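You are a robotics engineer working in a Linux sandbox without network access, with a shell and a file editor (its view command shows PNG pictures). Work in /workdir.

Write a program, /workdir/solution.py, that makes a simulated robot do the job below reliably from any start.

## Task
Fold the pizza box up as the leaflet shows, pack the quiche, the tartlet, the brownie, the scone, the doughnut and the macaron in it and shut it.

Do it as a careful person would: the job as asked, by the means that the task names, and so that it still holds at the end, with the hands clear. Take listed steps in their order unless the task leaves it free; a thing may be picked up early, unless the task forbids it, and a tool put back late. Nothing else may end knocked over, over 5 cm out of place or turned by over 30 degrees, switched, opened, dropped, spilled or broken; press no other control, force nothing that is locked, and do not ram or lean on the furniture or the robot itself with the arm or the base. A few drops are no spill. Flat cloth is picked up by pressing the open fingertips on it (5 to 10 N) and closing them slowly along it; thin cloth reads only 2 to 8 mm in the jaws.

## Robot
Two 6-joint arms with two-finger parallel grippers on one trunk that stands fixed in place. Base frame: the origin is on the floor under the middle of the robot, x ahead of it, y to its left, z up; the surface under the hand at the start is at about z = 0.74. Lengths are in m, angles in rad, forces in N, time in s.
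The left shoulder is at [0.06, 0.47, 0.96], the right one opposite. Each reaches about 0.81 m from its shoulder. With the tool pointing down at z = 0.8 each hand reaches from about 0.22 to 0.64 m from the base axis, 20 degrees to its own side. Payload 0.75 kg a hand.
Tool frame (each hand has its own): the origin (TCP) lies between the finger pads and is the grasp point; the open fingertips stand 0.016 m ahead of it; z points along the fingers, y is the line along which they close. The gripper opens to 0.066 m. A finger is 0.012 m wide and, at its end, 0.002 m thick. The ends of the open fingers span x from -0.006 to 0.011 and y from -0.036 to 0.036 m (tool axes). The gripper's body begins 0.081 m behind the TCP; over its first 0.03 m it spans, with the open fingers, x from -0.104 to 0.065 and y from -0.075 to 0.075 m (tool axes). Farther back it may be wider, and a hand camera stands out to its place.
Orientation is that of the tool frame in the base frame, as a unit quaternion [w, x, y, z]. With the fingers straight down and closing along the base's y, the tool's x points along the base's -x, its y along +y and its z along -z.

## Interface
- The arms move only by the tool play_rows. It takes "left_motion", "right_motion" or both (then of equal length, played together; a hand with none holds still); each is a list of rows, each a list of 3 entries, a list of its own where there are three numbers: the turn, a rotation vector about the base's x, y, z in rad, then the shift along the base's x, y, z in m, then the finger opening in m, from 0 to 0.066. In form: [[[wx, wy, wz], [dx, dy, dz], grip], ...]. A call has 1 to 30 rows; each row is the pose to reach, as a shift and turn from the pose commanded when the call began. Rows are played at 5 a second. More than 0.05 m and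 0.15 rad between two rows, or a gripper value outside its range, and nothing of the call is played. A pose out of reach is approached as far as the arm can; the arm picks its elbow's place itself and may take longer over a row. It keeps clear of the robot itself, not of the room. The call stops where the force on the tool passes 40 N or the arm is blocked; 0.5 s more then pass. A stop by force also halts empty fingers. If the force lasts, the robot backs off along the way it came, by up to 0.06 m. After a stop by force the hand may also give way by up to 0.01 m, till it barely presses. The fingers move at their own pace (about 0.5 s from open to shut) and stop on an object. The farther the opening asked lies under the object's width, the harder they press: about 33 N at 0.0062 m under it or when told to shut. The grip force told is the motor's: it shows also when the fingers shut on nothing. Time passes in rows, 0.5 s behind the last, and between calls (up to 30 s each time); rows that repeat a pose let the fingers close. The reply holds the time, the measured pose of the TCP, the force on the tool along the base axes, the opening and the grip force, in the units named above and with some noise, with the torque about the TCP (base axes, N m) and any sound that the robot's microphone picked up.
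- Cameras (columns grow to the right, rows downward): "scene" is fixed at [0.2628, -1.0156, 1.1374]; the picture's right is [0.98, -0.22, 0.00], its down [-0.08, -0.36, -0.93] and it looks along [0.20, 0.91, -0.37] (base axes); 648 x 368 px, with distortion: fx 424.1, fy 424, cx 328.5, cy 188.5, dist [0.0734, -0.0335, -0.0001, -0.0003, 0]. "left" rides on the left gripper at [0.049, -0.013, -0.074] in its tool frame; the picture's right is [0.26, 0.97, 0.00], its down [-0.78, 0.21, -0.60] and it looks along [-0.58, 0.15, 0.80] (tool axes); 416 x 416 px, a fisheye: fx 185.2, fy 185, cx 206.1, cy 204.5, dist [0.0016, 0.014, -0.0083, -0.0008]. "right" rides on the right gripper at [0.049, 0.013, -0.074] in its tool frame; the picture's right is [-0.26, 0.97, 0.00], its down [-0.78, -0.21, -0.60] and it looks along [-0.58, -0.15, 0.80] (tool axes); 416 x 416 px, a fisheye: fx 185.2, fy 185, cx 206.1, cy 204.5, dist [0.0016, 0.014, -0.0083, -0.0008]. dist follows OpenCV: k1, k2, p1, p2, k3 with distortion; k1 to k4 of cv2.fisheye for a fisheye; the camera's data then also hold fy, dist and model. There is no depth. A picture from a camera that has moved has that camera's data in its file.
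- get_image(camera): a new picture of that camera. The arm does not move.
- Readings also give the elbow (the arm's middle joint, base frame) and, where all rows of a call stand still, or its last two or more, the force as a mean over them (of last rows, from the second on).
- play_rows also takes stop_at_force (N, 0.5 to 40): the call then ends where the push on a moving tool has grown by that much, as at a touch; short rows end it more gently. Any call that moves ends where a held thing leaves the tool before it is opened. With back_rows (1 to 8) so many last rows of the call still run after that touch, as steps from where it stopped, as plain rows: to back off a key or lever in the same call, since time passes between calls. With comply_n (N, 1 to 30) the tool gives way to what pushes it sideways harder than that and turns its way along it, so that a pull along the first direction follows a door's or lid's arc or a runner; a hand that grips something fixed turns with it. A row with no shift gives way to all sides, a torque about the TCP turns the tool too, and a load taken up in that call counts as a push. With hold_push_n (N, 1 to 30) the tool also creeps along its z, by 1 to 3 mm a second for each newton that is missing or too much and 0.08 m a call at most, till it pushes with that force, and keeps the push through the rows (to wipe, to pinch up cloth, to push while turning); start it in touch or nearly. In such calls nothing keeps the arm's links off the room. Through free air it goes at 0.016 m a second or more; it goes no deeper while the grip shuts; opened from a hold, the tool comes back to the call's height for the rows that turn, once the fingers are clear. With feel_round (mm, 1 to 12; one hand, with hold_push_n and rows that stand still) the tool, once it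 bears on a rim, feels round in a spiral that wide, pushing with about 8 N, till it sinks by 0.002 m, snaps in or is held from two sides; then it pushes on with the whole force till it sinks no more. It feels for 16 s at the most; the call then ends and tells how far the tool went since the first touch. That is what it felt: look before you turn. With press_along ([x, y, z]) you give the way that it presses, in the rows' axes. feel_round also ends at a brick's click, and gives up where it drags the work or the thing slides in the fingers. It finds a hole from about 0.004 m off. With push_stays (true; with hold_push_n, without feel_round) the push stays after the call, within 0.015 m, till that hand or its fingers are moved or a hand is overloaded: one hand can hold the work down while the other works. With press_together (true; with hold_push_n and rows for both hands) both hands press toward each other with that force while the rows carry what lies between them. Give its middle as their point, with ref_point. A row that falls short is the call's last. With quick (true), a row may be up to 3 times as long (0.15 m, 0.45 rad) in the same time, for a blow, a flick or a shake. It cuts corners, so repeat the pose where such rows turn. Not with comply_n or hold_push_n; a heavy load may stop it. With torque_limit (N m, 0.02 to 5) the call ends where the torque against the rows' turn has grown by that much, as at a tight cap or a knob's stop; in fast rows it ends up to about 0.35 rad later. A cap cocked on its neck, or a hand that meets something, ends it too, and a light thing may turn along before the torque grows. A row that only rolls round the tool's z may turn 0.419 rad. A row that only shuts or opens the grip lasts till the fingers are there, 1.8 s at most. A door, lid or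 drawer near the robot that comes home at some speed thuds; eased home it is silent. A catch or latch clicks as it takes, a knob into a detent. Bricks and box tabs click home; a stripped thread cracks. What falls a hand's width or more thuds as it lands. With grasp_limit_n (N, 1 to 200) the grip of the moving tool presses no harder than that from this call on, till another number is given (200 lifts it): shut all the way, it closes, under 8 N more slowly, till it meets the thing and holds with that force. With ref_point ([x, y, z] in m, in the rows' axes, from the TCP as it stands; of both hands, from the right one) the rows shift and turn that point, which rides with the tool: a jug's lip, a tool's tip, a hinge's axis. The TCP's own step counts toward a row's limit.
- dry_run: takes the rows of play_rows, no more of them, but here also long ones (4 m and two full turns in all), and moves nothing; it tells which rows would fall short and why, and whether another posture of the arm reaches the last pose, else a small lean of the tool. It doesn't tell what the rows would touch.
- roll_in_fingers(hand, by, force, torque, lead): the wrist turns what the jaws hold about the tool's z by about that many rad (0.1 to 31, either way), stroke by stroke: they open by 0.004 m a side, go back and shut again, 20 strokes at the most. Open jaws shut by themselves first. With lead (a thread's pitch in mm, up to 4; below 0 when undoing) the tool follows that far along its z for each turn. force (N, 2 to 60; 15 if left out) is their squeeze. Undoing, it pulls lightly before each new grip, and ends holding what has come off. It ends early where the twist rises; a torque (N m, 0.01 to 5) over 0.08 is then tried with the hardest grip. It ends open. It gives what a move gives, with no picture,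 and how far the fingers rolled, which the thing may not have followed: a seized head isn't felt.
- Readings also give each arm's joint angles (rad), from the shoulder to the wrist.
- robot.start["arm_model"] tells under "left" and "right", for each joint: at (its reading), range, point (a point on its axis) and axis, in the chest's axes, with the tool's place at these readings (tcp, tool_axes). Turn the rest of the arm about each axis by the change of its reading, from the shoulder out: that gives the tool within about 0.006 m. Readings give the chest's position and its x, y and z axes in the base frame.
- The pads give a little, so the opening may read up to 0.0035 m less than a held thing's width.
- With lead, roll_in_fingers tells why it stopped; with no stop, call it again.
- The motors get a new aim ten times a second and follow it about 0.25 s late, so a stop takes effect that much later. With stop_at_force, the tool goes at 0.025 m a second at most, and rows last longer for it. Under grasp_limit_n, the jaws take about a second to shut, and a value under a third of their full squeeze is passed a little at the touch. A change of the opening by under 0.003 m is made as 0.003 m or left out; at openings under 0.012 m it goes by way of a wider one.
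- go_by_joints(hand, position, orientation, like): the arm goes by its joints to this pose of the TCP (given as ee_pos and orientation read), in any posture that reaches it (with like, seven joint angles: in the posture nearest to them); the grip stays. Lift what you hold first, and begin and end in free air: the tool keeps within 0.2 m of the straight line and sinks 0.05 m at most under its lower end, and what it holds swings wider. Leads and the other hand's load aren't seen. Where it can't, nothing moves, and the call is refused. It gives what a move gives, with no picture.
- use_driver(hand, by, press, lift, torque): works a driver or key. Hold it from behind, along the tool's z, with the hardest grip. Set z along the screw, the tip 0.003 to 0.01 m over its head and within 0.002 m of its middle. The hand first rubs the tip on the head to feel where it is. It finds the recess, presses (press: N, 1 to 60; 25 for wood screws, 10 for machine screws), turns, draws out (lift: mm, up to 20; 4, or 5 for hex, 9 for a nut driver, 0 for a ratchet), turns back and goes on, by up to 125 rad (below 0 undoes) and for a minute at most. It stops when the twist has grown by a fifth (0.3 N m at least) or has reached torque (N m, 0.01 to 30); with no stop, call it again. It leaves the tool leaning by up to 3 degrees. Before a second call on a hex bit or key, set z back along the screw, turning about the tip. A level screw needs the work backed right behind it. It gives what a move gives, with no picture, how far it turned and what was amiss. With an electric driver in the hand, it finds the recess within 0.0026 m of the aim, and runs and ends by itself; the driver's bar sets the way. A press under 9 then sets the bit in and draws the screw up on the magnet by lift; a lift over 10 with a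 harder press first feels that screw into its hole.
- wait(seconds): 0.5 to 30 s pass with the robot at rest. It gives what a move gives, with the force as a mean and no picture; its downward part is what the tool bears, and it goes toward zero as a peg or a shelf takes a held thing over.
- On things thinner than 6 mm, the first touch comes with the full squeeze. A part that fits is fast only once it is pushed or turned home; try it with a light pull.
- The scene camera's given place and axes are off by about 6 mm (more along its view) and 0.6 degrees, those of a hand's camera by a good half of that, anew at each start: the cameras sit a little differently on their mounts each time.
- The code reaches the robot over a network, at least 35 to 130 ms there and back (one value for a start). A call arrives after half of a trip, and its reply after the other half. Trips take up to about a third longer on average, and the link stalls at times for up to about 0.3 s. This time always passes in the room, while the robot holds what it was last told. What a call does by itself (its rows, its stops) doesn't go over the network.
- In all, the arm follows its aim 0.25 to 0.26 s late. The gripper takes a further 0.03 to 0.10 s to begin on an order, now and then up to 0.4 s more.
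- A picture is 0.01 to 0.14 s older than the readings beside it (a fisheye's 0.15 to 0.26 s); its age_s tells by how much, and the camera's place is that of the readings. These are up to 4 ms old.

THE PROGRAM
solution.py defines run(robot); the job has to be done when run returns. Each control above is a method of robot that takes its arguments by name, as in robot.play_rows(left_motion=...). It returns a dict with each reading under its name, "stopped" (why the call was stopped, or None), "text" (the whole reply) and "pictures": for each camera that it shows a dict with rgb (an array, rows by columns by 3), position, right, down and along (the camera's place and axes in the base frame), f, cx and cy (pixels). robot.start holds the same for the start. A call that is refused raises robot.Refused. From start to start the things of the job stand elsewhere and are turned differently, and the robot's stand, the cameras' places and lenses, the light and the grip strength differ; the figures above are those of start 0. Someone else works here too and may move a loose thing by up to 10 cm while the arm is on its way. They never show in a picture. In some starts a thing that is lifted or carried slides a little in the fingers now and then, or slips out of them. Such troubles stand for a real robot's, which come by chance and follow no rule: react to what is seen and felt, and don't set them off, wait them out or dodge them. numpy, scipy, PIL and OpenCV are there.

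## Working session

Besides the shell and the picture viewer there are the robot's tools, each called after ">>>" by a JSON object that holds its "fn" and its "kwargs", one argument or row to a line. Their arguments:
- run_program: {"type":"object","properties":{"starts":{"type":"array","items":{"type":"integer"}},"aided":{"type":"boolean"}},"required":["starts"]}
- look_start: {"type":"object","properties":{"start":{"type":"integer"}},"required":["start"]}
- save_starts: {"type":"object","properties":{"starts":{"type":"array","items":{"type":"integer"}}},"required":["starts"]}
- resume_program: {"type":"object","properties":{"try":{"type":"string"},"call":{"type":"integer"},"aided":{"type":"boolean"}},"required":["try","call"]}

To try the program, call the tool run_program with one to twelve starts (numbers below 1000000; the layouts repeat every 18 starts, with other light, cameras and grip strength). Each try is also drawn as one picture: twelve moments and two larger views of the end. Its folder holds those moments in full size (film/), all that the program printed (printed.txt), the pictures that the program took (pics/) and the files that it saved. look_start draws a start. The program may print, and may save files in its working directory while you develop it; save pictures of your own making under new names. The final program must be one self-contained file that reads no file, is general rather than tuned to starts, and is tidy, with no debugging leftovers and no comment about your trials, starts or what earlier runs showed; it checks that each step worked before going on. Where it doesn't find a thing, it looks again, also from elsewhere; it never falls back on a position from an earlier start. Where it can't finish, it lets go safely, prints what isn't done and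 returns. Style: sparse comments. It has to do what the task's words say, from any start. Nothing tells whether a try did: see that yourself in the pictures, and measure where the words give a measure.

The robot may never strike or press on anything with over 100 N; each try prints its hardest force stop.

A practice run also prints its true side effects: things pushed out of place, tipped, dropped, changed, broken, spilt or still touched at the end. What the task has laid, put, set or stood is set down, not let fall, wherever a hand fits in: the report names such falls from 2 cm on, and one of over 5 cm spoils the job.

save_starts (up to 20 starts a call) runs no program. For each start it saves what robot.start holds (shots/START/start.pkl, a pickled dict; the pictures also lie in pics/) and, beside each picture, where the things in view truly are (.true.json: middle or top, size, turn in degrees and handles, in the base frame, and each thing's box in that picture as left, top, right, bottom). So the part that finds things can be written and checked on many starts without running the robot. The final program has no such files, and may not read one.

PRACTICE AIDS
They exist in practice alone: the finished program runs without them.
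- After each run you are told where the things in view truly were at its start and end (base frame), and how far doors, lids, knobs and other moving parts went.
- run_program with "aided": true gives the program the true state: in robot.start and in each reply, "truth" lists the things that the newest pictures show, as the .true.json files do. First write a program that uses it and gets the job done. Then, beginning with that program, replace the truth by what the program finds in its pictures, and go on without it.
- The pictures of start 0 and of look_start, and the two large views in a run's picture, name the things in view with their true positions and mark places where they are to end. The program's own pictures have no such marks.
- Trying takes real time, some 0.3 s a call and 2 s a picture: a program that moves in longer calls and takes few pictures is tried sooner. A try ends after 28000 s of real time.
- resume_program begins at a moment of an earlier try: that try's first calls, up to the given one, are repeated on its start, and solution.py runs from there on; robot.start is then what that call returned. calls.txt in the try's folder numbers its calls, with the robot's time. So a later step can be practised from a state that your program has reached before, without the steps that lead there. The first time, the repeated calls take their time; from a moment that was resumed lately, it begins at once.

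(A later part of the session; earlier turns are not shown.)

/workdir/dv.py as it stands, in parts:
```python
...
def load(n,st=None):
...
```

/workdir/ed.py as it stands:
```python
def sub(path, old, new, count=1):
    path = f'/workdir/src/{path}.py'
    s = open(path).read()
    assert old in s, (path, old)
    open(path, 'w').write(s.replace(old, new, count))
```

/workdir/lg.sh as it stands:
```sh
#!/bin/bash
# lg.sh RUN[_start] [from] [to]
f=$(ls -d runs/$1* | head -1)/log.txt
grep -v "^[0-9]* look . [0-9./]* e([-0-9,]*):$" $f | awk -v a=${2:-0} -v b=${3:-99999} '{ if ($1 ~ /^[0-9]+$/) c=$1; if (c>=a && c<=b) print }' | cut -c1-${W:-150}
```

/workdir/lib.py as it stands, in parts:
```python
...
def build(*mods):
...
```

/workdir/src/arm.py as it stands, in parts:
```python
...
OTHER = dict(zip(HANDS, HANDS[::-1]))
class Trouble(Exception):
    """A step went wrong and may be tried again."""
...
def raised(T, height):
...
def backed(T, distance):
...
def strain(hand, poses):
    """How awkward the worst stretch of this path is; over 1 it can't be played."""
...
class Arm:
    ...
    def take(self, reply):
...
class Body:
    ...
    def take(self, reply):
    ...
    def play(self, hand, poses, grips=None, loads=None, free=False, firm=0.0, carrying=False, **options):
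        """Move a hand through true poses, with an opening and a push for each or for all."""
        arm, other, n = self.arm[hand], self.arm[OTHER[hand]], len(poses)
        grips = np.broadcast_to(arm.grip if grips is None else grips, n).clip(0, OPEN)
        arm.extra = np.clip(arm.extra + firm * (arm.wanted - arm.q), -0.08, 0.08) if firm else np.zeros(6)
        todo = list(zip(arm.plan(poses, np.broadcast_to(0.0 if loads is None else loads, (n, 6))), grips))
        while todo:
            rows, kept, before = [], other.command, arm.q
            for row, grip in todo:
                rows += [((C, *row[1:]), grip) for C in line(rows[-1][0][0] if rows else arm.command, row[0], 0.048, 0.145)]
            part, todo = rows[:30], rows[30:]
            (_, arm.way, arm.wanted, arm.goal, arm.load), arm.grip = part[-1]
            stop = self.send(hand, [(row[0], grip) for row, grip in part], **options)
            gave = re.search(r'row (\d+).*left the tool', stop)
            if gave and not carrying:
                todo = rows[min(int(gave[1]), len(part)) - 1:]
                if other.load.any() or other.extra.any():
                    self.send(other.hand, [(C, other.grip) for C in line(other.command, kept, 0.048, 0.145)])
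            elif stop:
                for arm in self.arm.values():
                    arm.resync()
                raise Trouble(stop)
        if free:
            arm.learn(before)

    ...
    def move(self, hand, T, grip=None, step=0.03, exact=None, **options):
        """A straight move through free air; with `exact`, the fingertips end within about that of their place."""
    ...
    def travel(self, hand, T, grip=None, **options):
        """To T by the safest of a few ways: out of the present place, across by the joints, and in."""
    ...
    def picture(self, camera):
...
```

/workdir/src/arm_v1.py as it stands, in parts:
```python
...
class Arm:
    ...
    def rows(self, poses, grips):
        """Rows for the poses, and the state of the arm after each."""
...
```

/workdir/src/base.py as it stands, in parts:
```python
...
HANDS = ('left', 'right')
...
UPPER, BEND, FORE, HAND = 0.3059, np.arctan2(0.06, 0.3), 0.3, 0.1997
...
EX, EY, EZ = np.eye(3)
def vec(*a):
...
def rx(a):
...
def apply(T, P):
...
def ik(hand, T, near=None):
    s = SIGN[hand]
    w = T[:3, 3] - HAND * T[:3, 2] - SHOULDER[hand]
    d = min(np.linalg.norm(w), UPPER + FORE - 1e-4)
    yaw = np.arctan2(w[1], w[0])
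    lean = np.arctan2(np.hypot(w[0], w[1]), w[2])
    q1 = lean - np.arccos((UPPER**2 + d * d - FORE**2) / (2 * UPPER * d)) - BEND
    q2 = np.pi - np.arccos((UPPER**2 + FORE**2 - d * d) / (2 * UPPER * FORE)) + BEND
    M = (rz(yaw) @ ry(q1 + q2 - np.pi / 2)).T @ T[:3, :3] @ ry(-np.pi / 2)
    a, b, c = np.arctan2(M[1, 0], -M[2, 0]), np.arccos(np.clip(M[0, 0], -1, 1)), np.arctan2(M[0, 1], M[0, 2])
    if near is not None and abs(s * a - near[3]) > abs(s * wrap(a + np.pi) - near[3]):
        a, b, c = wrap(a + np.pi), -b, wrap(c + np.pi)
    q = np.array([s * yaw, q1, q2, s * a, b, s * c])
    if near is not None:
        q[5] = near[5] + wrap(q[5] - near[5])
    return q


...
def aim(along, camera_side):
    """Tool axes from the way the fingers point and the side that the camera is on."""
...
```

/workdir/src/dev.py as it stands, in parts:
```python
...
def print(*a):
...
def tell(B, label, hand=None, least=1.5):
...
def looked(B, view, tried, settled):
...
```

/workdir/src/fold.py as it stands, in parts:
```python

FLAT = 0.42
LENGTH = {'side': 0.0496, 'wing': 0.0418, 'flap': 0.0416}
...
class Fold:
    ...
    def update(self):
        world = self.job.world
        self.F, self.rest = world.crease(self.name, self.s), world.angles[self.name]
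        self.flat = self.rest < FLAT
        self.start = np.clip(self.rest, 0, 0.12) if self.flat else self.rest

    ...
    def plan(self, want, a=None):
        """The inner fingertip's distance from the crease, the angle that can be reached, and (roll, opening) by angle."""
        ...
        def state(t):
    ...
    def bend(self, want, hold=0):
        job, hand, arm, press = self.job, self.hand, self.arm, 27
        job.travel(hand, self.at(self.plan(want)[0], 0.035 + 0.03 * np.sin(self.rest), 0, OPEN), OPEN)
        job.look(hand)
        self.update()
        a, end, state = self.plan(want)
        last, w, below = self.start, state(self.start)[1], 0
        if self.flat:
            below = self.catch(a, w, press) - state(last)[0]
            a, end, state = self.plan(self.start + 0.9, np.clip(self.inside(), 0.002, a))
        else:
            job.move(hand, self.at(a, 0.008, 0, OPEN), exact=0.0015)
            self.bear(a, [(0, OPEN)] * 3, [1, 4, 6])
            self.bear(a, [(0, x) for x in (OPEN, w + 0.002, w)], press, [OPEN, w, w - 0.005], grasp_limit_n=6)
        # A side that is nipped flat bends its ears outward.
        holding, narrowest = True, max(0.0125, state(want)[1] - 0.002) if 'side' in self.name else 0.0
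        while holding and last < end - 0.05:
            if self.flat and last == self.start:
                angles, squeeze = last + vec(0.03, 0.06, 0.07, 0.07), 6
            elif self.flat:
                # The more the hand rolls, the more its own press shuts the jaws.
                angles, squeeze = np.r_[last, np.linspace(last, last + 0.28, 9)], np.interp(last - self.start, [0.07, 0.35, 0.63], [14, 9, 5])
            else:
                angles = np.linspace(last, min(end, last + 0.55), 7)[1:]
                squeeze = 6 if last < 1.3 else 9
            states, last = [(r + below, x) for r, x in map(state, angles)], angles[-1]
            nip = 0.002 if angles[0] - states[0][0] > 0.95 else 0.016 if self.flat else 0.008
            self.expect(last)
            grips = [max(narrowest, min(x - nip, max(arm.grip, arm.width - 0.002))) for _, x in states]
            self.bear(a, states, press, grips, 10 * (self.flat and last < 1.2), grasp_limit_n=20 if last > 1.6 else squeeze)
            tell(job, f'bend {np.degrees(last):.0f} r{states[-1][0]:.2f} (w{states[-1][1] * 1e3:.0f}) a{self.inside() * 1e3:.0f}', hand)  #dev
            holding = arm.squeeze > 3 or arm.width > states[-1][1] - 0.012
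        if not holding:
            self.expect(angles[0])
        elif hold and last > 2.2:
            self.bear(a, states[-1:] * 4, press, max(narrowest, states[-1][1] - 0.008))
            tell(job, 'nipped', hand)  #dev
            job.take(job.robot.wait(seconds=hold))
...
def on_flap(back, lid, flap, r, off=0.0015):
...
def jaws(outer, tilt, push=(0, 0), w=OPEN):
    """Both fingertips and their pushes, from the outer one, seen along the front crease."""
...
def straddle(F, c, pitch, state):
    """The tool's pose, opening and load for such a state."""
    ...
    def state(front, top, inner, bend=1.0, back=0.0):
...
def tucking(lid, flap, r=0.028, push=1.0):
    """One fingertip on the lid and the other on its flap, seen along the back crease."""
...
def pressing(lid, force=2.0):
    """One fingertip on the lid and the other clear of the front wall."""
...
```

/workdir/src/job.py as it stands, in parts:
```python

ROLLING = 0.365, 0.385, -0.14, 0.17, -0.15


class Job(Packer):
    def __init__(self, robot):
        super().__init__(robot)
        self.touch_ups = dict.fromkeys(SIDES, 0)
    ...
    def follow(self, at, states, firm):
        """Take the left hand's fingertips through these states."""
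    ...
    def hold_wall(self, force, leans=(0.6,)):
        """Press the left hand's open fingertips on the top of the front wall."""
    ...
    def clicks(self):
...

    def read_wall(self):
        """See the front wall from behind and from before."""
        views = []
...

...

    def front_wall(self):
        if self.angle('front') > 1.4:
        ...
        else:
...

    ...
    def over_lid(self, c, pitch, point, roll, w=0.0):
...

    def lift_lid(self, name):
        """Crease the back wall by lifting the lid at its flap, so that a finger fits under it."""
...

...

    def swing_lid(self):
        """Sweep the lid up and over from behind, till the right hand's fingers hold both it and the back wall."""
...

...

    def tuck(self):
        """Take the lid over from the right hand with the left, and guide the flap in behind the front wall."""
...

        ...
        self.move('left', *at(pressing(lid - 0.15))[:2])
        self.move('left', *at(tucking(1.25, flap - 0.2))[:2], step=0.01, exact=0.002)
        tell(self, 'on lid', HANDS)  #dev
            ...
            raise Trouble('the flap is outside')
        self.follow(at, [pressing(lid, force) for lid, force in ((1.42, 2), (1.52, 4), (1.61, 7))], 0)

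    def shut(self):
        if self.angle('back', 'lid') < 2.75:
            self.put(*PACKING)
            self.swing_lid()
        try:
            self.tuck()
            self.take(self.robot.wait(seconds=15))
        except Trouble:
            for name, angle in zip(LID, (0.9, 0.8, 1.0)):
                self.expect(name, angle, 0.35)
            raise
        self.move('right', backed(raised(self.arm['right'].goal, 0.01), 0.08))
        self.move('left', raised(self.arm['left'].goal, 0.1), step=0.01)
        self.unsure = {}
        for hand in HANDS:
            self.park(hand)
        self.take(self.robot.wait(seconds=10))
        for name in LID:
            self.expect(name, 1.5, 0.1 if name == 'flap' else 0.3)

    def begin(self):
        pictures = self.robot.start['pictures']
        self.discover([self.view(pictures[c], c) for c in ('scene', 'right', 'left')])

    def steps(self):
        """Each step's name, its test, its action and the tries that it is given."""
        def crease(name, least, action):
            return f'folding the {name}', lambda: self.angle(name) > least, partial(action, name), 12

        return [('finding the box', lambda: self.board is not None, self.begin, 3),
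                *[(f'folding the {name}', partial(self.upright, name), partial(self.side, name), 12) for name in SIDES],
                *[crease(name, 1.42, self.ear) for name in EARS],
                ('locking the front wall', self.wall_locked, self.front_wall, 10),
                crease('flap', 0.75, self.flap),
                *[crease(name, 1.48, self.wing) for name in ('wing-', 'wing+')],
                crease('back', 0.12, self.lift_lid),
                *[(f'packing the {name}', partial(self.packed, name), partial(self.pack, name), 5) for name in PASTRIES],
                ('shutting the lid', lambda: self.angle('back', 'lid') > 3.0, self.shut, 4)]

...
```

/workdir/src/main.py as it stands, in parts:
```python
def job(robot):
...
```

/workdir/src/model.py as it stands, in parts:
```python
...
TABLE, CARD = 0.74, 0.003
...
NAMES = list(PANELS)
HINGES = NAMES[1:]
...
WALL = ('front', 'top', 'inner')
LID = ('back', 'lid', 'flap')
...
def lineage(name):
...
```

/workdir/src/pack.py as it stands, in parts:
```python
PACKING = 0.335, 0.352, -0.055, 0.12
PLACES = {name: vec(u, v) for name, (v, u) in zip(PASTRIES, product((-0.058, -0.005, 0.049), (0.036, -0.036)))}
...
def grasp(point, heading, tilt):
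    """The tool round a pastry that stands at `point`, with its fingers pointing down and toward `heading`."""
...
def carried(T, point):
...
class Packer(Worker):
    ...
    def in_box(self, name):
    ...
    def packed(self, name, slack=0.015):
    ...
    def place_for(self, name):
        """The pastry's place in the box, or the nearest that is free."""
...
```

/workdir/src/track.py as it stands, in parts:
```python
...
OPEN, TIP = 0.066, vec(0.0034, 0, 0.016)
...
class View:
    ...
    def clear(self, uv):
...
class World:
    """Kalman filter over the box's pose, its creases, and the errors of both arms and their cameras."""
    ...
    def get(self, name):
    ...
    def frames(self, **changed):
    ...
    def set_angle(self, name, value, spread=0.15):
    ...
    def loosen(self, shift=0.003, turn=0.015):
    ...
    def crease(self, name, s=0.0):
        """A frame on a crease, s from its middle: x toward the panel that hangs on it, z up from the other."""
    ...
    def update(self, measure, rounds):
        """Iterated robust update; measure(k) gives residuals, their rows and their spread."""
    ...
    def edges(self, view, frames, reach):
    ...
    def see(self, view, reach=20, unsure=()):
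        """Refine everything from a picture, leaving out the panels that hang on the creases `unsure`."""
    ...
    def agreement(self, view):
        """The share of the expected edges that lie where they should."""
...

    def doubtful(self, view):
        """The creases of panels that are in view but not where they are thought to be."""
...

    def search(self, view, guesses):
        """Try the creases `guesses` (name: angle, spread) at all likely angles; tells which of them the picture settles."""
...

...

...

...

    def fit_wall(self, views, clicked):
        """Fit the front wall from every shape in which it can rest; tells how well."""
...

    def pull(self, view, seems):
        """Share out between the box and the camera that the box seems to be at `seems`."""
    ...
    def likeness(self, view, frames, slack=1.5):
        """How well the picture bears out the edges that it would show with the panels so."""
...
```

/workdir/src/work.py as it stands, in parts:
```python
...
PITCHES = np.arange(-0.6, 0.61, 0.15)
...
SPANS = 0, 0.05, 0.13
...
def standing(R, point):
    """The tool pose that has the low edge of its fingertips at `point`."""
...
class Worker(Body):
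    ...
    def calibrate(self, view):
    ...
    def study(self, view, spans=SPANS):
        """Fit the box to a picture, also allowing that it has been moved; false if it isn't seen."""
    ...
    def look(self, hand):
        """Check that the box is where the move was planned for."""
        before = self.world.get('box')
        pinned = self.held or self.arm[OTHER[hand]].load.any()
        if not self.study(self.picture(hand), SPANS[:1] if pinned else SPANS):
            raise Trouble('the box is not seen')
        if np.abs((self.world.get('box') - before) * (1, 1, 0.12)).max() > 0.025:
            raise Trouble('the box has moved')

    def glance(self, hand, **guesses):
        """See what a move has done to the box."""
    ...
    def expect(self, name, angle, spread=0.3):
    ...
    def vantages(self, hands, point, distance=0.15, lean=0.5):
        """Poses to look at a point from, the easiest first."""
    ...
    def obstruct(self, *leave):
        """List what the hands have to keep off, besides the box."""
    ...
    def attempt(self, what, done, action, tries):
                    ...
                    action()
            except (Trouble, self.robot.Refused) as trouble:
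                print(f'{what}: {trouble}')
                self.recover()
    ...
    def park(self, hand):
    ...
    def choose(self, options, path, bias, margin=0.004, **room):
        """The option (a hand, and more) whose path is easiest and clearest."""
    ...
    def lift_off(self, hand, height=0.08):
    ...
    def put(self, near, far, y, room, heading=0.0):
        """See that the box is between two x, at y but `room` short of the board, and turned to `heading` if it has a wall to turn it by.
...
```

```bash
cd /workdir && python3 - <<'EOF'
import sys; sys.path.insert(0,'/workdir')
from ed import sub
sub('base', "d = min(np.linalg.norm(w), UPPER + FORE - 1e-4)", "d = np.clip(np.linalg.norm(w), 0.05, UPPER + FORE - 1e-4)")
sub('arm', "todo = rows[min(int(gave[1]), len(part)) - 1:]", "todo = rows[np.clip(int(gave[1]) - 1, 1, len(part)):]")
s=open('/workdir/src/track.py').read()
a,b=s.index("    def fit_wall("),s.index("    def pull(")
s=s[:a]+'''    def fit_shapes(self, views, names, shapes, odds):
        """Fit creases from each shape (their angles and spreads) and keep the likeliest; tells how well."""
        x, P, fits = self.x, self.P, []
        for angles, spreads in shapes:
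            self.x, self.P = x.copy(), P.copy()
            for name, angle, spread in zip(names, angles, spreads):
                self.set_angle(name, angle, spread)
            for view in views:
                self.see(view, 25)
            score = sum(self.likeness(v, self.frames()) for v in views)
            fits.append((score + odds(*[self.angles[n] for n in names]), self.x, self.P))
        _, self.x, self.P = max(fits, key=lambda k: k[0])
        self.leads = {'shapes': [(round(k[0]), *np.degrees(k[1][self.at['angles'][[HINGES.index(n) for n in names]]]).round()) for k in sorted(fits, key=lambda k: -k[0])]}  #dev
        return np.mean([self.agreement(v) for v in views])

'''+s[b:]
open('/workdir/src/track.py','w').write(s)

s=open('/workdir/src/job.py').read()
a,b=s.index("    def read_wall("),s.index("    def front_wall(")
s=s[:a]+'''    def read(self, names, shapes, odds, spots, views=()):
        """Tell a chain of creases' shape from behind and from before."""
        views = list(views)
        for hand in HANDS:
            self.clear(hand)
        for hand, spot in zip(('right', 'left'), spots):
            self.travel(hand, self.vantages([hand], apply(self.world.box, spot))[0][1], OPEN)
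            views.append(self.calibrate(self.picture(hand)))
        self.world.loosen(0.01, 0.04)
        score = self.world.fit_shapes(views, names, shapes, odds)
        print('  shapes', *[k for i, k in enumerate(self.world.leads['shapes']) if i == 0 or np.abs(np.subtract(k, self.world.leads['shapes'][0])[1:]).max() > 7][:2])  #dev
        looked(self, views[-1], [(score, self.world.expected)], ())  #dev
        if score < 0.5:
            raise Trouble(f'the {names[0]} wall is not made out')
        self.unsure = {}

    def wall_locked(self):
        def odds(front, top, inner):
            rests = min(front, top, inner) > -0.2 and (top + inner > 2.8 if front > 1.3 else top + inner < 2.3)
            return 20 * (front > 1.3 and self.clicks() >= 2) - 1000 * (not rests)

        self.read(WALL, WALL_SHAPES, odds, [(0, 0.08, 0.03), (0, 0.06, 0.03)])
        if self.angle('front') < 1.4:
            self.sounds = []
        return self.clicks() >= 2

'''+s[b:]
a,b=s.index("    def tuck("),s.index("    def begin(")
old=s[a:b]
s=s[:a]+'''    def reach_lid(self):
        """Bring the left hand over the lid's front edge; tells its poses by the state of its fingertips."""
        def path(hand, c, pitch):
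            return [straddle(self.world.crease('back'), c, pitch, state)[0] for state in states]

        states = pressing(0.9), tucking(1.25, self.world.angles['flap'] - 0.2), tucking(1.37, 1.95), pressing(1.6)
        _, c, pitch = self.choose(product(['left'], (-1, 1), PITCHES), path, lambda hand, c, pitch: abs(pitch), margin=-1)

        def at(state):
            return straddle(self.world.crease('back'), c, pitch, state)

        self.travel('left', *at(jaws(vec(-0.228, 0.15), -0.65))[:2])
        self.look('left')
        self.move('left', raised(self.arm['left'].goal, 0.04))
        self.move('left', *at(pressing(self.world.angles['lid'] - 0.15))[:2])
        return at

    def tuck(self, at):
        """Take the lid over from the right hand with the left, and guide the flap in behind the front wall."""
        flap = self.world.angles['flap']
'''+old[old.index("        self.move('left', *at(tucking(1.25, flap - 0.2))"):old.index("        self.follow(at, [pressing(lid, force)")]+'''
    def shut(self):
        ajar = self.angle('back', 'lid') > 2.85
        if not ajar:
            self.put(*PACKING)
            self.swing_lid()
        try:
            at = self.reach_lid()
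            if not ajar:
                self.tuck(at)
            self.follow(at, [pressing(lid, force) for lid, force in ((1.42, 2), (1.52, 4), (1.61, 7))], 0)
            self.take(self.robot.wait(seconds=15))
        except Trouble:
            for name, angle in zip(LID, (0.9, 0.8, 1.0)):
                self.expect(name, angle, 0.35)
            raise
        if not ajar:
            self.move('right', backed(raised(self.arm['right'].goal, 0.01), 0.08))
        self.move('left', raised(self.arm['left'].goal, 0.1), step=0.01)
        self.unsure = {}
        self.world.set_angle('lid', 1.64, 0.05)
        for hand in HANDS:
            self.park(hand)
        self.take(self.robot.wait(seconds=10))

    def lid_shut(self):
        def odds(back, lid, flap):
            return 10 * (back + lid > 3.05)

        if self.angle('back', 'lid') > 1:
            views = [self.picture('scene')]
            self.world.fit_shapes(views, LID, LID_SHAPES, odds)
            self.read(LID, LID_SHAPES, odds, [(0, -0.02, 0.05), (0, 0.09, 0.05)], views)
        return self.angle('back', 'lid') > 3.05

'''+s[b:]
s=s.replace("('shutting the lid', lambda: self.angle('back', 'lid') > 3.0, self.shut, 4)]","('shutting the lid', self.lid_shut, self.shut, 4)]")
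s=s.replace("ROLLING = 0.365, 0.385, -0.14, 0.17, -0.15\n","""ROLLING = 0.365, 0.385, -0.14, 0.17, -0.15
WALL_SHAPES = [((front, top, inner), (0.15, 0.15, 0.15 if inner > 0.1 else 0.05)) for front in (0, 0.35, 0.7, 1.05)
               for top, inner in ((0, 0), (0.38, 0.02), (0.75, 0.05), (0.89, 0.41), (1.06, 0.84))] + [((1.57, 1.4, 1.74), (0.15,) * 3)]
LID_SHAPES = [((1.53, 1.64, 1.49), (0.03,) * 3), ((1.52, 1.47, 1.52), (0.05,) * 3)]
LID_SHAPES += [((back, lid, 1.05), (0.15,) * 3) for back, lid in product((0.3, 0.65, 1.0), (0, 0.3, 0.6, 0.9))]
""")
open('/workdir/src/job.py','w').write(s)

sub('fold', "self.start = np.clip(self.rest, 0, 0.12) if self.flat else self.rest", "self.start = max(0, self.rest - 0.07) if self.flat else self.rest")
sub('fold', "FLAT = 0.42", "FLAT = 0.36")
sub('fold', "np.linspace(last, last + 0.28, 9)], np.interp(last - self.start, [0.07, 0.35, 0.63], [14, 9, 5])", "np.linspace(last, last + 0.31, 9)], np.interp(last - self.start, [0.07, 0.38, 0.69], [14, 9, 5])")
sub('fold', "self.plan(self.start + 0.9,", "self.plan(self.start + 1,")
sub('fold', """                squeeze = 6 if last < 1.3 else 9
""", """                squeeze = np.interp(last - state(last)[0], [0.8, 1.2], [5, 20])
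""")
sub('fold', "grasp_limit_n=20 if last > 1.6 else squeeze)", "grasp_limit_n=float(squeeze))")

sub('work', "except (Trouble, self.robot.Refused) as trouble:\n                print(f'{what}", "except (Trouble, ValueError, self.robot.Refused) as trouble:\n                print(f'{what}")
sub('work', "except (Trouble, self.robot.Refused) as trouble:\n                print(f'looking", "except (Trouble, ValueError, self.robot.Refused) as trouble:\n                print(f'looking")
EOF
grep -n "UPPER\b.*=" src/base.py | head -3; sed -n '/def tuck/,/def shut/p' src/job.py; cat src/food.py
```

```text
13:UPPER, BEND, FORE, HAND = 0.3059, np.arctan2(0.06, 0.3), 0.3, 0.1997
    def tuck(self, at):
        """Take the lid over from the right hand with the left, and guide the flap in behind the front wall."""
        flap = self.world.angles['flap']
        self.move('left', *at(tucking(1.25, flap - 0.2))[:2], step=0.01, exact=0.002)
        tell(self, 'on lid', HANDS)  #dev
        self.expect('flap', 1.2, 0.5)
        self.follow(at, [tucking(1.25, a, push=(a - flap) / (1.9 - flap)) for a in np.linspace(flap, 1.9, 4)], 0.5)
        self.unsure = {}
        for name, angle, spread in zip(LID, (1.55, 1.27, 1.85), (0.05, 0.05, 0.1)):
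            self.world.set_angle(name, angle, spread)
        self.look('left')
        self.follow(at, [tucking(1.25, 1.9), tucking(1.31, 1.95), tucking(1.37, 1.95), tucking(1.42, 1.9, 0.018, 0.6)], 0.5)
        self.follow(at, [tucking(1.42, 1.9, 0.018, 0.6), pressing(1.42)], 0)
        self.world.set_angle('lid', 1.43, 0.05)
        self.expect('flap', 1.35, 0.4)
        self.look('left')
        if self.world.angles['flap'] < 1.3:
            raise Trouble('the flap is outside')

    def shut(self):


BOARD = np.array([(.08, -.125), (.08, .125), (-.08, .125), (-.08, -.125)])
BOARD_TOP = TABLE + 0.01
# Colours as (log red/green, log green/blue).
COLOURS = {'grey': (0, 0), 'wood': (.19, .28), 'yellow': (.25, .76), 'orange': (.45, .62), 'dark': (.39, .18),
           'pink': (.42, -.17), 'green': (-.22, .55)}
# Radius, height, the colours of the middle and those of the rim.
PASTRIES = {'quiche': (.025, .019, 'yellow', 'yellow orange'), 'tartlet': (.025, .019, 'dark pink', 'yellow orange'),
            'brownie': (.023, .021, 'dark', 'dark'), 'scone': (.023, .026, 'orange', 'orange yellow'),
            'doughnut': (.026, .022, 'pink dark', 'pink'), 'macaron': (.022, .022, 'green', 'green')}


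def find_board(world, views):
    """The board's pose, from the wood that is not the box."""
    clues = []
    for view in views:
        C, box = world.camera(view), np.zeros(GROUND.shape[:2], np.uint8)
        for shape in world.shadows(C[:3, 3], BOARD_TOP, world.get('box')[2]):
            cv2.fillConvexPoly(box, np.round((shape - GROUND[0, 0]) / CELL).astype(np.int32), 1)
        free = cv2.dilate(box, np.ones((5, 5))) == 0
        clues.append((brownness(view, C, BOARD_TOP) * free, lambda turn: [BOARD @ rz(turn)[:2, :2].T]))
    x, y, turn = match(clues, np.arange(0, np.pi, 0.04), (0.5, 0.25), 0.28)
    return frame(rz(turn), (x, y, BOARD_TOP))


def find_pastry(view, C, name, near, span, taken=()):
    """How sure, where and how turned a pastry is seen that stands within `span` of `near`, away from the places `taken`."""
    radius, height, middle, rim = PASTRIES[name]
    cell = 0.0015
    steps = np.arange(-span - 0.04, span + 0.04, cell)
    grid = np.stack(np.meshgrid(steps, steps), -1) + near[:2]
    rgb, seen = lay(view, C, view.rgb, grid, near[2] + 0.88 * height)
    hue = -np.diff(np.log(rgb + 6), axis=2)
    nearest = np.argmin([np.linalg.norm((hue - c) * (1.4, 1), axis=2) for c in COLOURS.values()], 0)
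    for point in taken:
        nearest[np.linalg.norm(grid - point[:2], axis=2) < 0.027] = 0
    x, y = np.meshgrid(*[np.arange(-27, 28) * cell] * 2)
    foot = (C[:2, 3] - near[:2]) * height / max(0.03, C[2, 3] - near[2])

    def share(names, kernel):
        where = np.isin(nearest, [list(COLOURS).index(n) for n in names.split()]) & seen
        met, shown = [cv2.filter2D(k.astype(np.float32), -1, kernel / kernel.sum(), borderType=cv2.BORDER_CONSTANT) for k in (where, seen)]
        return met.clip(0) / shown.clip(0.7)

    def size(turn, down=0.0):
        a, b = np.tensordot(rz(-turn)[:2, :2], [x - down * foot[0], y - down * foot[1]], 1)
        return np.maximum(np.abs(a) / 0.023, np.abs(b) / 0.02) if name == 'brownie' else np.hypot(a, b) / radius

    def around(turn, low, high):
        return (np.min([size(turn, k) for k in (0, 0.3, 0.6, 0.9)], 0) > low) & (size(turn) < high)

    r, whole = np.hypot(x, y) / radius, middle + ' ' + rim
    score = np.sqrt((1.5 * share(middle, r < 0.55)).clip(0, 1) * share(rim, (r > 0.6) & (r < 0.95)))
    score -= 0.7 * share(whole, around(0, 1.25, 1.6))
    k = np.unravel_index(score.argmax(), score.shape)
    best = (-np.inf,)
    for turn in np.arange(0, np.pi, 0.06) if name == 'brownie' else [0.0]:
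        fits = cv2.GaussianBlur(share(whole, size(turn) < 1) - 0.5 * share(whole, around(turn, 1, 1.3)), (0, 0), 1.2)
        fits[np.linalg.norm(grid - grid[k], axis=2) > 0.012] = -1
        best = max(best, (fits.max(), *grid.reshape(-1, 2)[fits.argmax()], turn))
    return score[k], vec(*best[1:3], near[2]), best[3]
```

```bash
cd /workdir && python3 - <<'EOF'
import sys; sys.path.insert(0,'/workdir')
from ed import sub
sub('work', "self.unsure, self.board, self.food, self.slack, self.held = {}, None, {}, 1.0, None", "self.unsure, self.food, self.placed = {}, {}, {}\n        self.board, self.slack, self.held = None, 1.0, None")
sub('work', """        ring = np.array([(np.cos(a)""", """        self.food.update({name: (apply(self.world.box, point), 0.0) for name, point in self.placed.items()})
        ring = np.array([(np.cos(a)""")
sub('pack', """        return np.linalg.norm(self.in_box(name) - self.place_for(name)) < slack and np.abs(self.in_box(name)).max() < 0.07
""", """        self.obstruct()
        if np.linalg.norm(self.in_box(name) - self.place_for(name)) < 0.015 and np.abs(self.in_box(name)).max() < 0.07:
            self.placed[name] = vec(*self.in_box(name), CARD / 2)
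        return name in self.placed
""")
sub('pack', "def packed(self, name, slack=0.015):", "def packed(self, name):")
sub('devlog', "    vars(B).setdefault('held', None)\n", "    vars(B).setdefault('held', None)\n    vars(B).setdefault('placed', {})\n")
EOF
cat > t44.py <<'EOF'
from lib import *
from itertools import product
m=build()
globals().update({k:v for k,v in vars(m).items() if not k.startswith('__')})
for y in (-0.055,-0.08):
  for x in (0.345,0.36,0.375,0.39):
    W=World(); W.x[W.at['box']]=x,y,0
    out=[]
    for name in ('quiche','tartlet'):
        p=apply(W.box,(*PLACES[name],0))
        r=min((strain('left',[carried(T,p),raised(T,.001)]),spin,tilt) for spin in (0,.15,.3) for tilt in np.arange(0,.76,.075) for T in [grasp(p,-np.pi/2+spin,tilt)])
        out.append(f'{name} {r[0]:.2f}')
    F=W.crease('back')
    st=pressing(0.9), tucking(1.25,0.8), tucking(1.37, 1.95), pressing(1.6)
    out.append('tuck %.2f %s'%min((strain('left',[straddle(F,c,p,s)[0] for s in st]+[straddle(F,c,p,jaws(vec(-0.228, 0.15), -0.65))[0]]),(c,round(p,2))) for c in(-1,1) for p in PITCHES))
    out.append('hold %.2f'%strain('left',[W.box @ standing(rx(-.6) @ aim(-EZ, EY), vec(0, 0.098, z)) for z in (0.09,0.0525)]))
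    print(x,y,*out)
EOF
python3 t44.py; grep -h -A12 "== shutting\|== folding the back:" runs/097_start14/log.txt | grep "chose\|==" | cut -c1-60
```

```text
588 == folding the back:
  chose right side- 0 -1 0.0 cost 0.00 strain 0.00
  chose left 0.6 cost 0.60 strain 0.00
  chose right -1 0.0 cost 0.51 strain 0.51
725 == shutting the lid:
  chose left 0.6 cost 0.60 strain 0.00
  chose right -1 0.0 cost 0.00 strain 0.00
  chose left -1 -0.15 cost 0.67 strain 0.52
```

```bash
cd /workdir && sed -i "s/if not k.startswith('__')})/if not k.startswith('__') and k!='print'})/" t44.py && python3 t44.py
```

```text
0.345 -0.055 quiche 0.49 tartlet 0.25 tuck 0.43 (-1, np.float64(-0.15)) hold 0.00
0.36 -0.055 quiche 0.58 tartlet 0.30 tuck 0.38 (-1, np.float64(-0.15)) hold 0.00
0.375 -0.055 quiche 0.68 tartlet 0.34 tuck 0.49 (-1, np.float64(-0.15)) hold 0.00
0.39 -0.055 quiche 0.78 tartlet 0.40 tuck 0.55 (-1, np.float64(0.0)) hold 0.00
0.345 -0.08 quiche 0.74 tartlet 0.42 tuck 0.52 (-1, np.float64(-0.15)) hold 0.00
0.36 -0.08 quiche 0.84 tartlet 0.49 tuck 0.66 (-1, np.float64(-0.15)) hold 0.00
0.375 -0.08 quiche 0.95 tartlet 0.50 tuck 0.60 (-1, np.float64(0.0)) hold 0.00
0.39 -0.08 quiche 1.08 tartlet 0.58 tuck 0.69 (-1, np.float64(0.0)) hold 0.00
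```

```bash
cd /workdir && python3 - <<'EOF'
import sys; sys.path.insert(0,'/workdir')
from ed import sub
sub('pack', "PACKING = 0.335, 0.352, -0.055, 0.12", "PACKING = 0.357, 0.372, -0.055, 0.12")
EOF
cat > src/x4.py <<'EOF'


class Faulty(Job):
    n = 0

    def tuck(self, at):
        Faulty.n += 1
        if Faulty.n == 1:
            raise Trouble('made up 1')
        super().tuck(at)
        if Faulty.n == 2:
            raise Trouble('made up 2')


def job(robot):
    B = begin(robot, Faulty)
    print('LEFT', B.attempt(*B.steps()[-1]))
EOF
./mk.py x4 097_start1@755
```

```text
/workdir/runs/097_start1 755 ['clock']
```

>>> {"fn": "resume_program", "kwargs": {
  "try": "097_start1",
  "call": 755,
  "aided": true
}}

```text
start 1: the program ran to its end; ended at 1426 s after 152 calls; force stops 0; side effects: none; picture: runs/098_start1/film.png
truly, at the start (base frame, m): pizza box middle [0.509, -0.207, 0.741], turned -167.0 degrees; quiche middle [0.398, 0.144, 0.759], turned -12.0 degrees; pizza box inside top [0.51, -0.208, 0.743], turned -167.0 degrees; tartlet middle [0.478, 0.127, 0.759], turned -12.0 degrees; brownie middle [0.415, 0.224, 0.76], turned -12.0 degrees; scone middle [0.495, 0.207, 0.763], turned -12.0 degrees; doughnut middle [0.433, 0.304, 0.761], turned -12.0 degrees; macaron middle [0.513, 0.287, 0.761], turned -12.0 degrees; pastry board middle [0.455, 0.216, 0.745], turned -12.0 degrees; pizza box right front ear middle [0.362, -0.11, 0.741], turned to -0.0 degrees (shut 90.0, open 0.0); pizza box right side middle [0.391, -0.234, 0.741], turned to 0.0 degrees (shut 90.0, open 0.0); pizza box inner wall middle [0.468, -0.028, 0.741], turned to 0.0 degrees (shut 90.0, open 0.0); pizza box wall top middle [0.474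, -0.055, 0.741], turned to -0.0 degrees (shut 90.0, open 0.0); pizza box front wall middle [0.48, -0.083, 0.741], turned to -0.0 degrees (shut 90.0, open 0.0); pizza box right back ear middle [0.42, -0.357, 0.741], turned to 0.0 degrees (shut 90.0, open 0.0)
truly, at the end (base frame, m): pizza box middle [0.381, -0.03, 0.741], turned -178.0 degrees; quiche middle [0.42, -0.085, 0.752], turned -21.0 degrees; pizza box inside top [0.381, -0.032, 0.743], turned -178.0 degrees; tartlet middle [0.348, -0.088, 0.752], turned -28.0 degrees; brownie middle [0.417, -0.029, 0.753], turned 2.0 degrees; scone middle [0.345, -0.04, 0.756], turned -52.0 degrees; doughnut middle [0.412, 0.017, 0.754], turned -24.0 degrees; macaron middle [0.34, 0.025, 0.754], turned -79.0 degrees; pizza box lid middle [0.388, -0.259, 0.805], turned to 28.6 degrees (shut 90.0, open 0.0); pizza box right lid wing middle [0.294, -0.253, 0.823], turned to 85.7 degrees (shut 90.0, open 0.0); pizza box lid flap middle [0.39, -0.335, 0.882], turned to 58.4 degrees (shut 90.0, open 0.0); pizza box left lid wing middle [0.48, -0.248, 0.823], turned to 88.7 degrees (shut 90.0, open 0.0); pizza box back wall middle [0.385, -0.156, 0.745], turned to 7.5 degrees (shut 90.0, open 0.0); pizza box right back ear middle [0.315, -0.131, 0.767], turned to 88.6 degrees (shut 90.0, open 0.0); pizza box left back ear middle [0.453, -0.127, 0.767], turned to 88.3 degrees (shut 90.0, open 0.0); pizza box right side middle [0.284, -0.033, 0.767], turned to 89.2 degrees (shut 90.0, open 0.0)
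truly, parts that move: pizza box right front ear turns from 90 (shut) to 0 (open) degrees: -0 at the start, -8 to 172 on the way, 89.8 at the end; pizza box right side turns from 90 (shut) to 0 (open) degrees: 0 at the start, 0 to 138.4 on the way, 89.2 at the end; pizza box inner wall turns from 90 (shut) to 0 (open) degrees: 0 at the start, 0 to 109.8 on the way, 89.9 at the end; pizza box wall top turns from 90 (shut) to 0 (open) degrees: -0 at the start, -0.3 to 98.5 on the way, 89.3 at the end; pizza box front wall turns from 90 (shut) to 0 (open) degrees: -0 at the start, -0 to 91.2 on the way, 89.4 at the end; pizza box right back ear turns from 90 (shut) to 0 (open) degrees: 0 at the start, -8 to 172 on the way, 88.6 at the end; pizza box back wall turns from 90 (shut) to 0 (open) degrees: -0 at the start, -3 to 90.5 on the way, 7.5 at the end; pizza box left side turns from 90 (shut) to 0 (open) degrees: 0 at the start, 0 to 140.5 on the way, 89.2 at the end
907 calls, cpu 39
shutting the lid: made up 2
shutting the lid: the lid is stuck
shutting the lid: the lid is stuck
LEFT False
```

```bash
cd /workdir && W=170 ./lg.sh 098 | grep -v "chose" | sed 's/ F(.*//; s/\[\(s\|fe\|be\|top\|inner\)[a-z+-]*~[0-9]* !\] *//g' | head -90
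```

```text
755 == shutting the lid: s+=89 s-=89 fe+=90 fe-=90 be-=88 front=89 top=89 inner=90 box(342,-63,741,1,t0)
760 look r 0.79/169 e(6,4,-1) : back=14
764 put at [ 0.362 -0.055  0.   ]: box(358,-63,741,0,t0) r(0,-1,-1) w40 g0
765 look r 0.84/194 e(7,6,-1) :
770 look l 0.87/286 e(5,7,-0) : w-=87
773 on wall: l(-1,-1,2) w65 g0
778 lid 34: w+=90 lid=3 flap=53 r(1,-1,1) w0 g19
779 lid 69: lid=9 r(2,-1,2) w10 g0
780 lid 109: be+=90 back=90 lid=12 r(2,-2,1) w66 g0
781 lid 126: lid=36 r(3,-3,-1) w66 g0
782 lid 143: lid=53 r(2,-0,1) w66 g0
784 lid 155: be-=90 lid=61 box(357,-57,741,0,t0) r(2,1,3) w66 g1
787 look l 0.94/377 e(3,4,0) :
shutting the lid: made up 1
797 look r 0.82/182 e(3,-2,1) [back~43 lead 41 !] [lid~30 lead 28 !] [flap~68 lead 4 !]: be+=88 back=27 lid=46 box(357,-50,741,-3,t0)
  shapes (165, 50.0, 6.0, 60.0) (156, 27.0, 45.0, 60.0)
807 look l 0.77/351 e(2,2,1) [back~50 !]: back=14
807 == shutting the lid:
  doubts {'wing+': (90, 94), 'flap': (60, 60), 'back': (50, 31), 'lid': (7, 7)}
813 look l 0.65/279 e(3,4,1) [lid~7 !] [flap~60 !]: lid=30
816 on wall: l(1,0,2) w66 g0
821 lid 69: lid=28 flap=59 r(-2,3,-1) w10 g0
822 lid 109: back=0 r(-2,2,-0) w66 g0
823 lid 126: r(0,1,-1) w66 g0
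824 lid 143: r(0,0,0) w66 g0
826 lid 155: r(-0,0,1) w66 g0
  doubts {'back': (91, 67), 'flap': (60, 57), 'wing-': (87, 101), 'lid': (60, 67)}
829 look l 0.68/307 e(1,2,1) [back~67 !]:
834 on lid: l(-2,0,-1) w52 g0
835 step (w46): l(-3,-3,-1) w46 g0
836 step (w41): l(-3,-3,-0) w43 g0
837 step (w35): l(-3,-5,2) w34 g0
838 look l 0.82/265 e(-1,3,1) [back~95 !]:
839 step (w34): l(-1,-2,1) w34 g0
840 step (w34): l(-2,-2,0) w34 g0
841 step (w30): l(3,-1,2) w32 g0
842 step (w60): l(0,1,-3) w60 g0
843 look l 0.89/270 e(-2,8,0) [back~98 !] [flap~89 lead 1]:
shutting the lid: made up 2
852 look r 0.74/352 e(1,6,1) [w-~102 !] [back~8 lead 20] [lid~19 lead 25 !] [flap~57 lead 0]:
855 look r 0.84/373 e(6,8,1) [w-~102 !] [lid~19 !] [flap~60 lead 3]:
855 == shutting the lid:
860 look l 0.88/278 e(4,6,1) [w-~102 !] [lid~19 !]:
864 on wall: l(0,-1,1) w66 g0
869 lid 34: r(0,1,1) w0 g6
870 lid 69: lid=45 r(1,0,2) w10 g0
871 lid 109: be+=93 be-=93 back=53 lid=66 r(3,-0,9) w66 g0
872 lid 126: be+=105 be-=103 back=56 box(370,-39,741,-1,t0) r(18,-9,15) w66 g0
shutting the lid: the lid is stuck
881 look r 0.53/247 0.00/0 0.00/0 e(-3,-0,0) [w-~96 !] [back~11 lead 3] [lid~26 lead 18]: be+=88 be-=88 back=8 lid=29
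881 == shutting the lid:
887 look l 0.83/274 e(5,6,1) [w-~94 !] :
891 on wall: l(-0,-1,2) w65 g0
896 lid 69: lid=44 r(3,0,3) w10 g0
897 lid 109: be+=92 be-=92 back=53 lid=66 r(3,-2,7) w66 g0
898 lid 126: be+=103 be-=103 back=56 box(381,-30,741,2,t0) r(17,-12,13) w66 g0
shutting the lid: the lid is stuck
907 look r 0.54/246 0.00/0 0.00/58 e(-2,-1,-0) [w-~92 !] [back~16 lead 5 !] [lid~18 lead 20 !]: be+=88 be-=89 w+=89 w-=86 back=8 lid=29
LEFT False
```

```bash
cd /workdir && python3 - <<'EOF'
import sys; sys.path.insert(0,'/workdir')
from ed import sub
s=open('/workdir/src/job.py').read()
a,b=s.index("    def lift_lid("),s.index("    def swing_lid(")
s=s[:a]+'''    def lift_lid(self, bent=0.25):
        """Crease the back wall by lifting the lid at its flap, so that a finger fits under it; the lid's own crease goes to `bent`."""
        def at(hand, c, pitch, shape=None, out=0.0):
            back, lid, flap = [self.world.angles[n] for n in LID]
            back, lid = (back, lid) if shape is None else shape
            return self.over_lid(c, pitch, on_flap(back, lid, flap, 0.018 + out, 0), back + lid + flap - np.pi / 2)

        self.put(*PACKING)
        self.hold_wall(12)
        top, end = (1.05, bent), (0.22, 0.05)
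        how = self.choose(product(['right'], (-1, 1), PITCHES), lambda *k: [at(*k, out=0.05), at(*k), at(*k, top), at(*k, end)],
                          lambda hand, c, pitch: abs(pitch), margin=-1)
        self.travel('right', at(*how, out=0.05), 0.04)
        self.look('right')
        self.move('right', at(*how), exact=0.003)
        self.play('right', [self.arm['right'].goal] * 7, 0.0, grasp_limit_n=12)
        tell(self, 'gripped', 'right')  #dev
        if self.arm['right'].width < 0.001:
            raise Trouble('the flap is not held')
        shapes = np.vstack([np.linspace([self.world.angles[n] for n in LID[:2]], top, 15)[1:], np.linspace(top, end, 10)[1:]])
        poses, away = [at(*how, shape) for shape in shapes], [at(*how, end, out) for out in (0, 0, 0, 0.02, 0.04, 0.06)]
        self.expect('back', 0.25, 0.2)
        self.expect('lid', 0, 0.1)
        self.play('right', poses)
        tell(self, 'lifted', 'right')  #dev
        self.play('right', away, 0.04, free=True)
        self.lift_off('left')
        self.glance('right')

'''+s[b:]
open('/workdir/src/job.py','w').write(s)
sub('job', "crease('back', 0.12, self.lift_lid),", "('folding the back wall', lambda: self.angle('back') > 0.12, self.lift_lid, 6),")
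sub('job', """        if not ajar:
            self.put(*PACKING)
            self.swing_lid()
""", """        if not ajar:
            # A lid that bends before the back wall is up would catch on the ears.
            if self.angle('lid') > 0.25 or self.angle('back', 'lid') < 0.1:
                return self.lift_lid(0.25 - 1.2 * self.angle('lid'))
            self.put(*PACKING)
            self.swing_lid()
""")
sub('job', """        self.look('left')
        self.move('left', raised(self.arm['left'].goal, 0.04))
""", """        shown, met = self.world.tally(self.look('left'))
        print('  lid edges', met['lid'] + met['flap'], shown['lid'] + shown['flap'])  #dev
        if self.world.angles['back'] < 1.35 or met['lid'] + met['flap'] < 0.25 * (shown['lid'] + shown['flap']):
            raise Trouble('the lid is not where it should be')
        self.move('left', raised(self.arm['left'].goal, 0.04))
""")
sub('job', """            for name, angle in zip(LID, (0.9, 0.8, 1.0)):
                self.expect(name, angle, 0.35)
            raise
""", """            self.let_lid_go()
            raise
""")
sub('job', """        if not ajar:
            self.move('right', backed(raised(self.arm['right'].goal, 0.01), 0.08))
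        self.move('left', raised(self.arm['left'].goal, 0.1), step=0.01)
        self.unsure = {}
        self.world.set_angle('lid', 1.64, 0.05)
        for hand in HANDS:
            self.park(hand)
        self.take(self.robot.wait(seconds=10))
""", """        self.let_lid_go()
""")
open('/tmp/job_tmp.py','w').write(open('/workdir/src/job.py').read())
s=open('/workdir/src/track.py').read()
a,b=s.index("    def doubtful("),s.index("    def search(")
s=s[:a]+'''    def tally(self, view):
        """For each panel, how many edge points should show and how many do."""
        r, _, found, panel, crease = self.edges(view, self.frames(), 3)
        return [dict(zip(NAMES, np.bincount(panel[k & ~crease], minlength=len(NAMES)))) for k in (True, found & (np.abs(r) < 1.5))]

    def doubtful(self, view):
        """The creases of panels that are in view but not where they are thought to be."""
        shown, met = self.tally(view)
        lost = [name for name in NAMES if shown[name] >= 12 and met[name] < 0.25 * shown[name]]
        return {c for name in lost for c in lineage(name) if self.angles[c] > 0.05}

'''+s[b:]
open('/workdir/src/track.py','w').write(s)
sub('work', """        before = self.world.get('box')
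        pinned = self.held or self.arm[OTHER[hand]].load.any()
        if not self.study(self.picture(hand), SPANS[:1] if pinned else SPANS):
            raise Trouble('the box is not seen')
        if np.abs((self.world.get('box') - before) * (1, 1, 0.12)).max() > 0.025:
            raise Trouble('the box has moved')
""", """        before, view = self.world.get('box'), self.picture(hand)
        pinned = self.held or self.arm[OTHER[hand]].load.any()
        if not self.study(view, SPANS[:1] if pinned else SPANS):
            raise Trouble('the box is not seen')
        if np.abs((self.world.get('box') - before) * (1, 1, 0.12)).max() > 0.025:
            raise Trouble('the box has moved')
        return view
""")
EOF
sed -n '/def swing_lid/,/def begin/p' src/job.py
```

```text
    def swing_lid(self):
        """Sweep the lid up and over from behind, till the right hand's fingers hold both it and the back wall."""
        start = self.angle('back', 'lid')

        def at(hand, c, pitch, total, out=0.0):
            lid = max(min(0.2, total - 0.25), 0, min(self.world.angles['lid'], total - 0.2), total - np.pi / 2)
            tilt = np.interp(total, [0.2, 0.5, 1.2, 1.9, 2.6], [0.88, 1.05, 1.0, 0.75, 0.65])
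            r = np.interp(total, [0.2, 0.5, 1.2, 1.9], [0.178, 0.165, 0.15, 0.06]) + out
            w = np.interp(total, [1.1, 1.8], [0, OPEN])
            return self.over_lid(c, pitch, np.maximum(on_lid(total - lid, lid, r, 0.001), (-1, 0.005)), -tilt, w), w

        self.hold_wall(12)
        totals = np.linspace(start - 0.15, 2.7, 12)
        how = self.choose(product(['right'], (-1, 1), PITCHES), lambda *k: [at(*k, t)[0] for t in totals],
                          lambda hand, c, pitch: 2 * abs(pitch), margin=-1)
        T, w = at(*how, totals[0], 0.07 * (start < 1))
        self.travel('right', raised(T, 0.03), w)
        self.move('right', at(*how, totals[0], 0.037 * (start < 1))[0], exact=0.003)
        self.move('right', at(*how, totals[0])[0])
        marks = [totals[0]] + [t for t in (0.6, 1.2, 1.9, 2.2, 2.5) if t > start] + [2.7]
        self.expect('back', 1.0, 0.4)
        self.expect('lid', 0.5, 0.4)
        for a, b in zip(marks, marks[1:]):
            if b == marks[-1]:
                T = self.arm['left'].goal
                self.play('left', [raised(T, 0.003)] + line(T, frame(p=(0, 0.06, 0.06)) @ T), free=True)
            self.play('right', *zip(*[at(*how, t) for t in np.linspace(a, b, 9)[1:]]), firm=0.5)
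            tell(self, f'lid {np.degrees(b):.0f}', 'right')  #dev
            if self.miss('right') > 0.018:
                raise Trouble('the lid is stuck')
        self.unsure = {}
        self.world.set_angle('back', 1.55, 0.05)
        self.world.set_angle('lid', 1.05, 0.08)

    def reach_lid(self):
        """Bring the left hand over the lid's front edge; tells its poses by the state of its fingertips."""
        def path(hand, c, pitch):
            return [straddle(self.world.crease('back'), c, pitch, state)[0] for state in states]

        states = pressing(0.9), tucking(1.25, self.world.angles['flap'] - 0.2), tucking(1.37, 1.95), pressing(1.6)
        _, c, pitch = self.choose(product(['left'], (-1, 1), PITCHES), path, lambda hand, c, pitch: abs(pitch), margin=-1)

        def at(state):
            return straddle(self.world.crease('back'), c, pitch, state)

        self.travel('left', *at(jaws(vec(-0.228, 0.15), -0.65))[:2])
        shown, met = self.world.tally(self.look('left'))
        print('  lid edges', met['lid'] + met['flap'], shown['lid'] + shown['flap'])  #dev
        if self.world.angles['back'] < 1.35 or met['lid'] + met['flap'] < 0.25 * (shown['lid'] + shown['flap']):
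            raise Trouble('the lid is not where it should be')
        self.move('left', raised(self.arm['left'].goal, 0.04))
        self.move('left', *at(pressing(self.world.angles['lid'] - 0.15))[:2])
        return at

    def tuck(self, at):
        """Take the lid over from the right hand with the left, and guide the flap in behind the front wall."""
        flap = self.world.angles['flap']
        self.move('left', *at(tucking(1.25, flap - 0.2))[:2], step=0.01, exact=0.002)
        tell(self, 'on lid', HANDS)  #dev
        self.expect('flap', 1.2, 0.5)
        self.follow(at, [tucking(1.25, a, push=(a - flap) / (1.9 - flap)) for a in np.linspace(flap, 1.9, 4)], 0.5)
        self.unsure = {}
        for name, angle, spread in zip(LID, (1.55, 1.27, 1.85), (0.05, 0.05, 0.1)):
            self.world.set_angle(name, angle, spread)
        self.look('left')
        self.follow(at, [tucking(1.25, 1.9), tucking(1.31, 1.95), tucking(1.37, 1.95), tucking(1.42, 1.9, 0.018, 0.6)], 0.5)
        self.follow(at, [tucking(1.42, 1.9, 0.018, 0.6), pressing(1.42)], 0)
        self.world.set_angle('lid', 1.43, 0.05)
        self.expect('flap', 1.35, 0.4)
        self.look('left')
        if self.world.angles['flap'] < 1.3:
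            raise Trouble('the flap is outside')

    def shut(self):
        ajar = self.angle('back', 'lid') > 2.85
        if not ajar:
            # A lid that bends before the back wall is up would catch on the ears.
            if self.angle('lid') > 0.25 or self.angle('back', 'lid') < 0.1:
                return self.lift_lid(0.25 - 1.2 * self.angle('lid'))
            self.put(*PACKING)
            self.swing_lid()
        try:
            at = self.reach_lid()
            if not ajar:
                self.tuck(at)
            self.follow(at, [pressing(lid, force) for lid, force in ((1.42, 2), (1.52, 4), (1.61, 7))], 0)
            self.take(self.robot.wait(seconds=15))
        except Trouble:
            self.let_lid_go()
            raise
        self.let_lid_go()

    def lid_shut(self):
        def odds(back, lid, flap):
            return 10 * (back + lid > 3.05)

        if self.angle('back', 'lid') > 1:
            views = [self.picture('scene')]
            self.world.fit_shapes(views, LID, LID_SHAPES, odds)
            self.read(LID, LID_SHAPES, odds, [(0, -0.02, 0.05), (0, 0.09, 0.05)], views)
        return self.angle('back', 'lid') > 3.05

    def begin(self):
```

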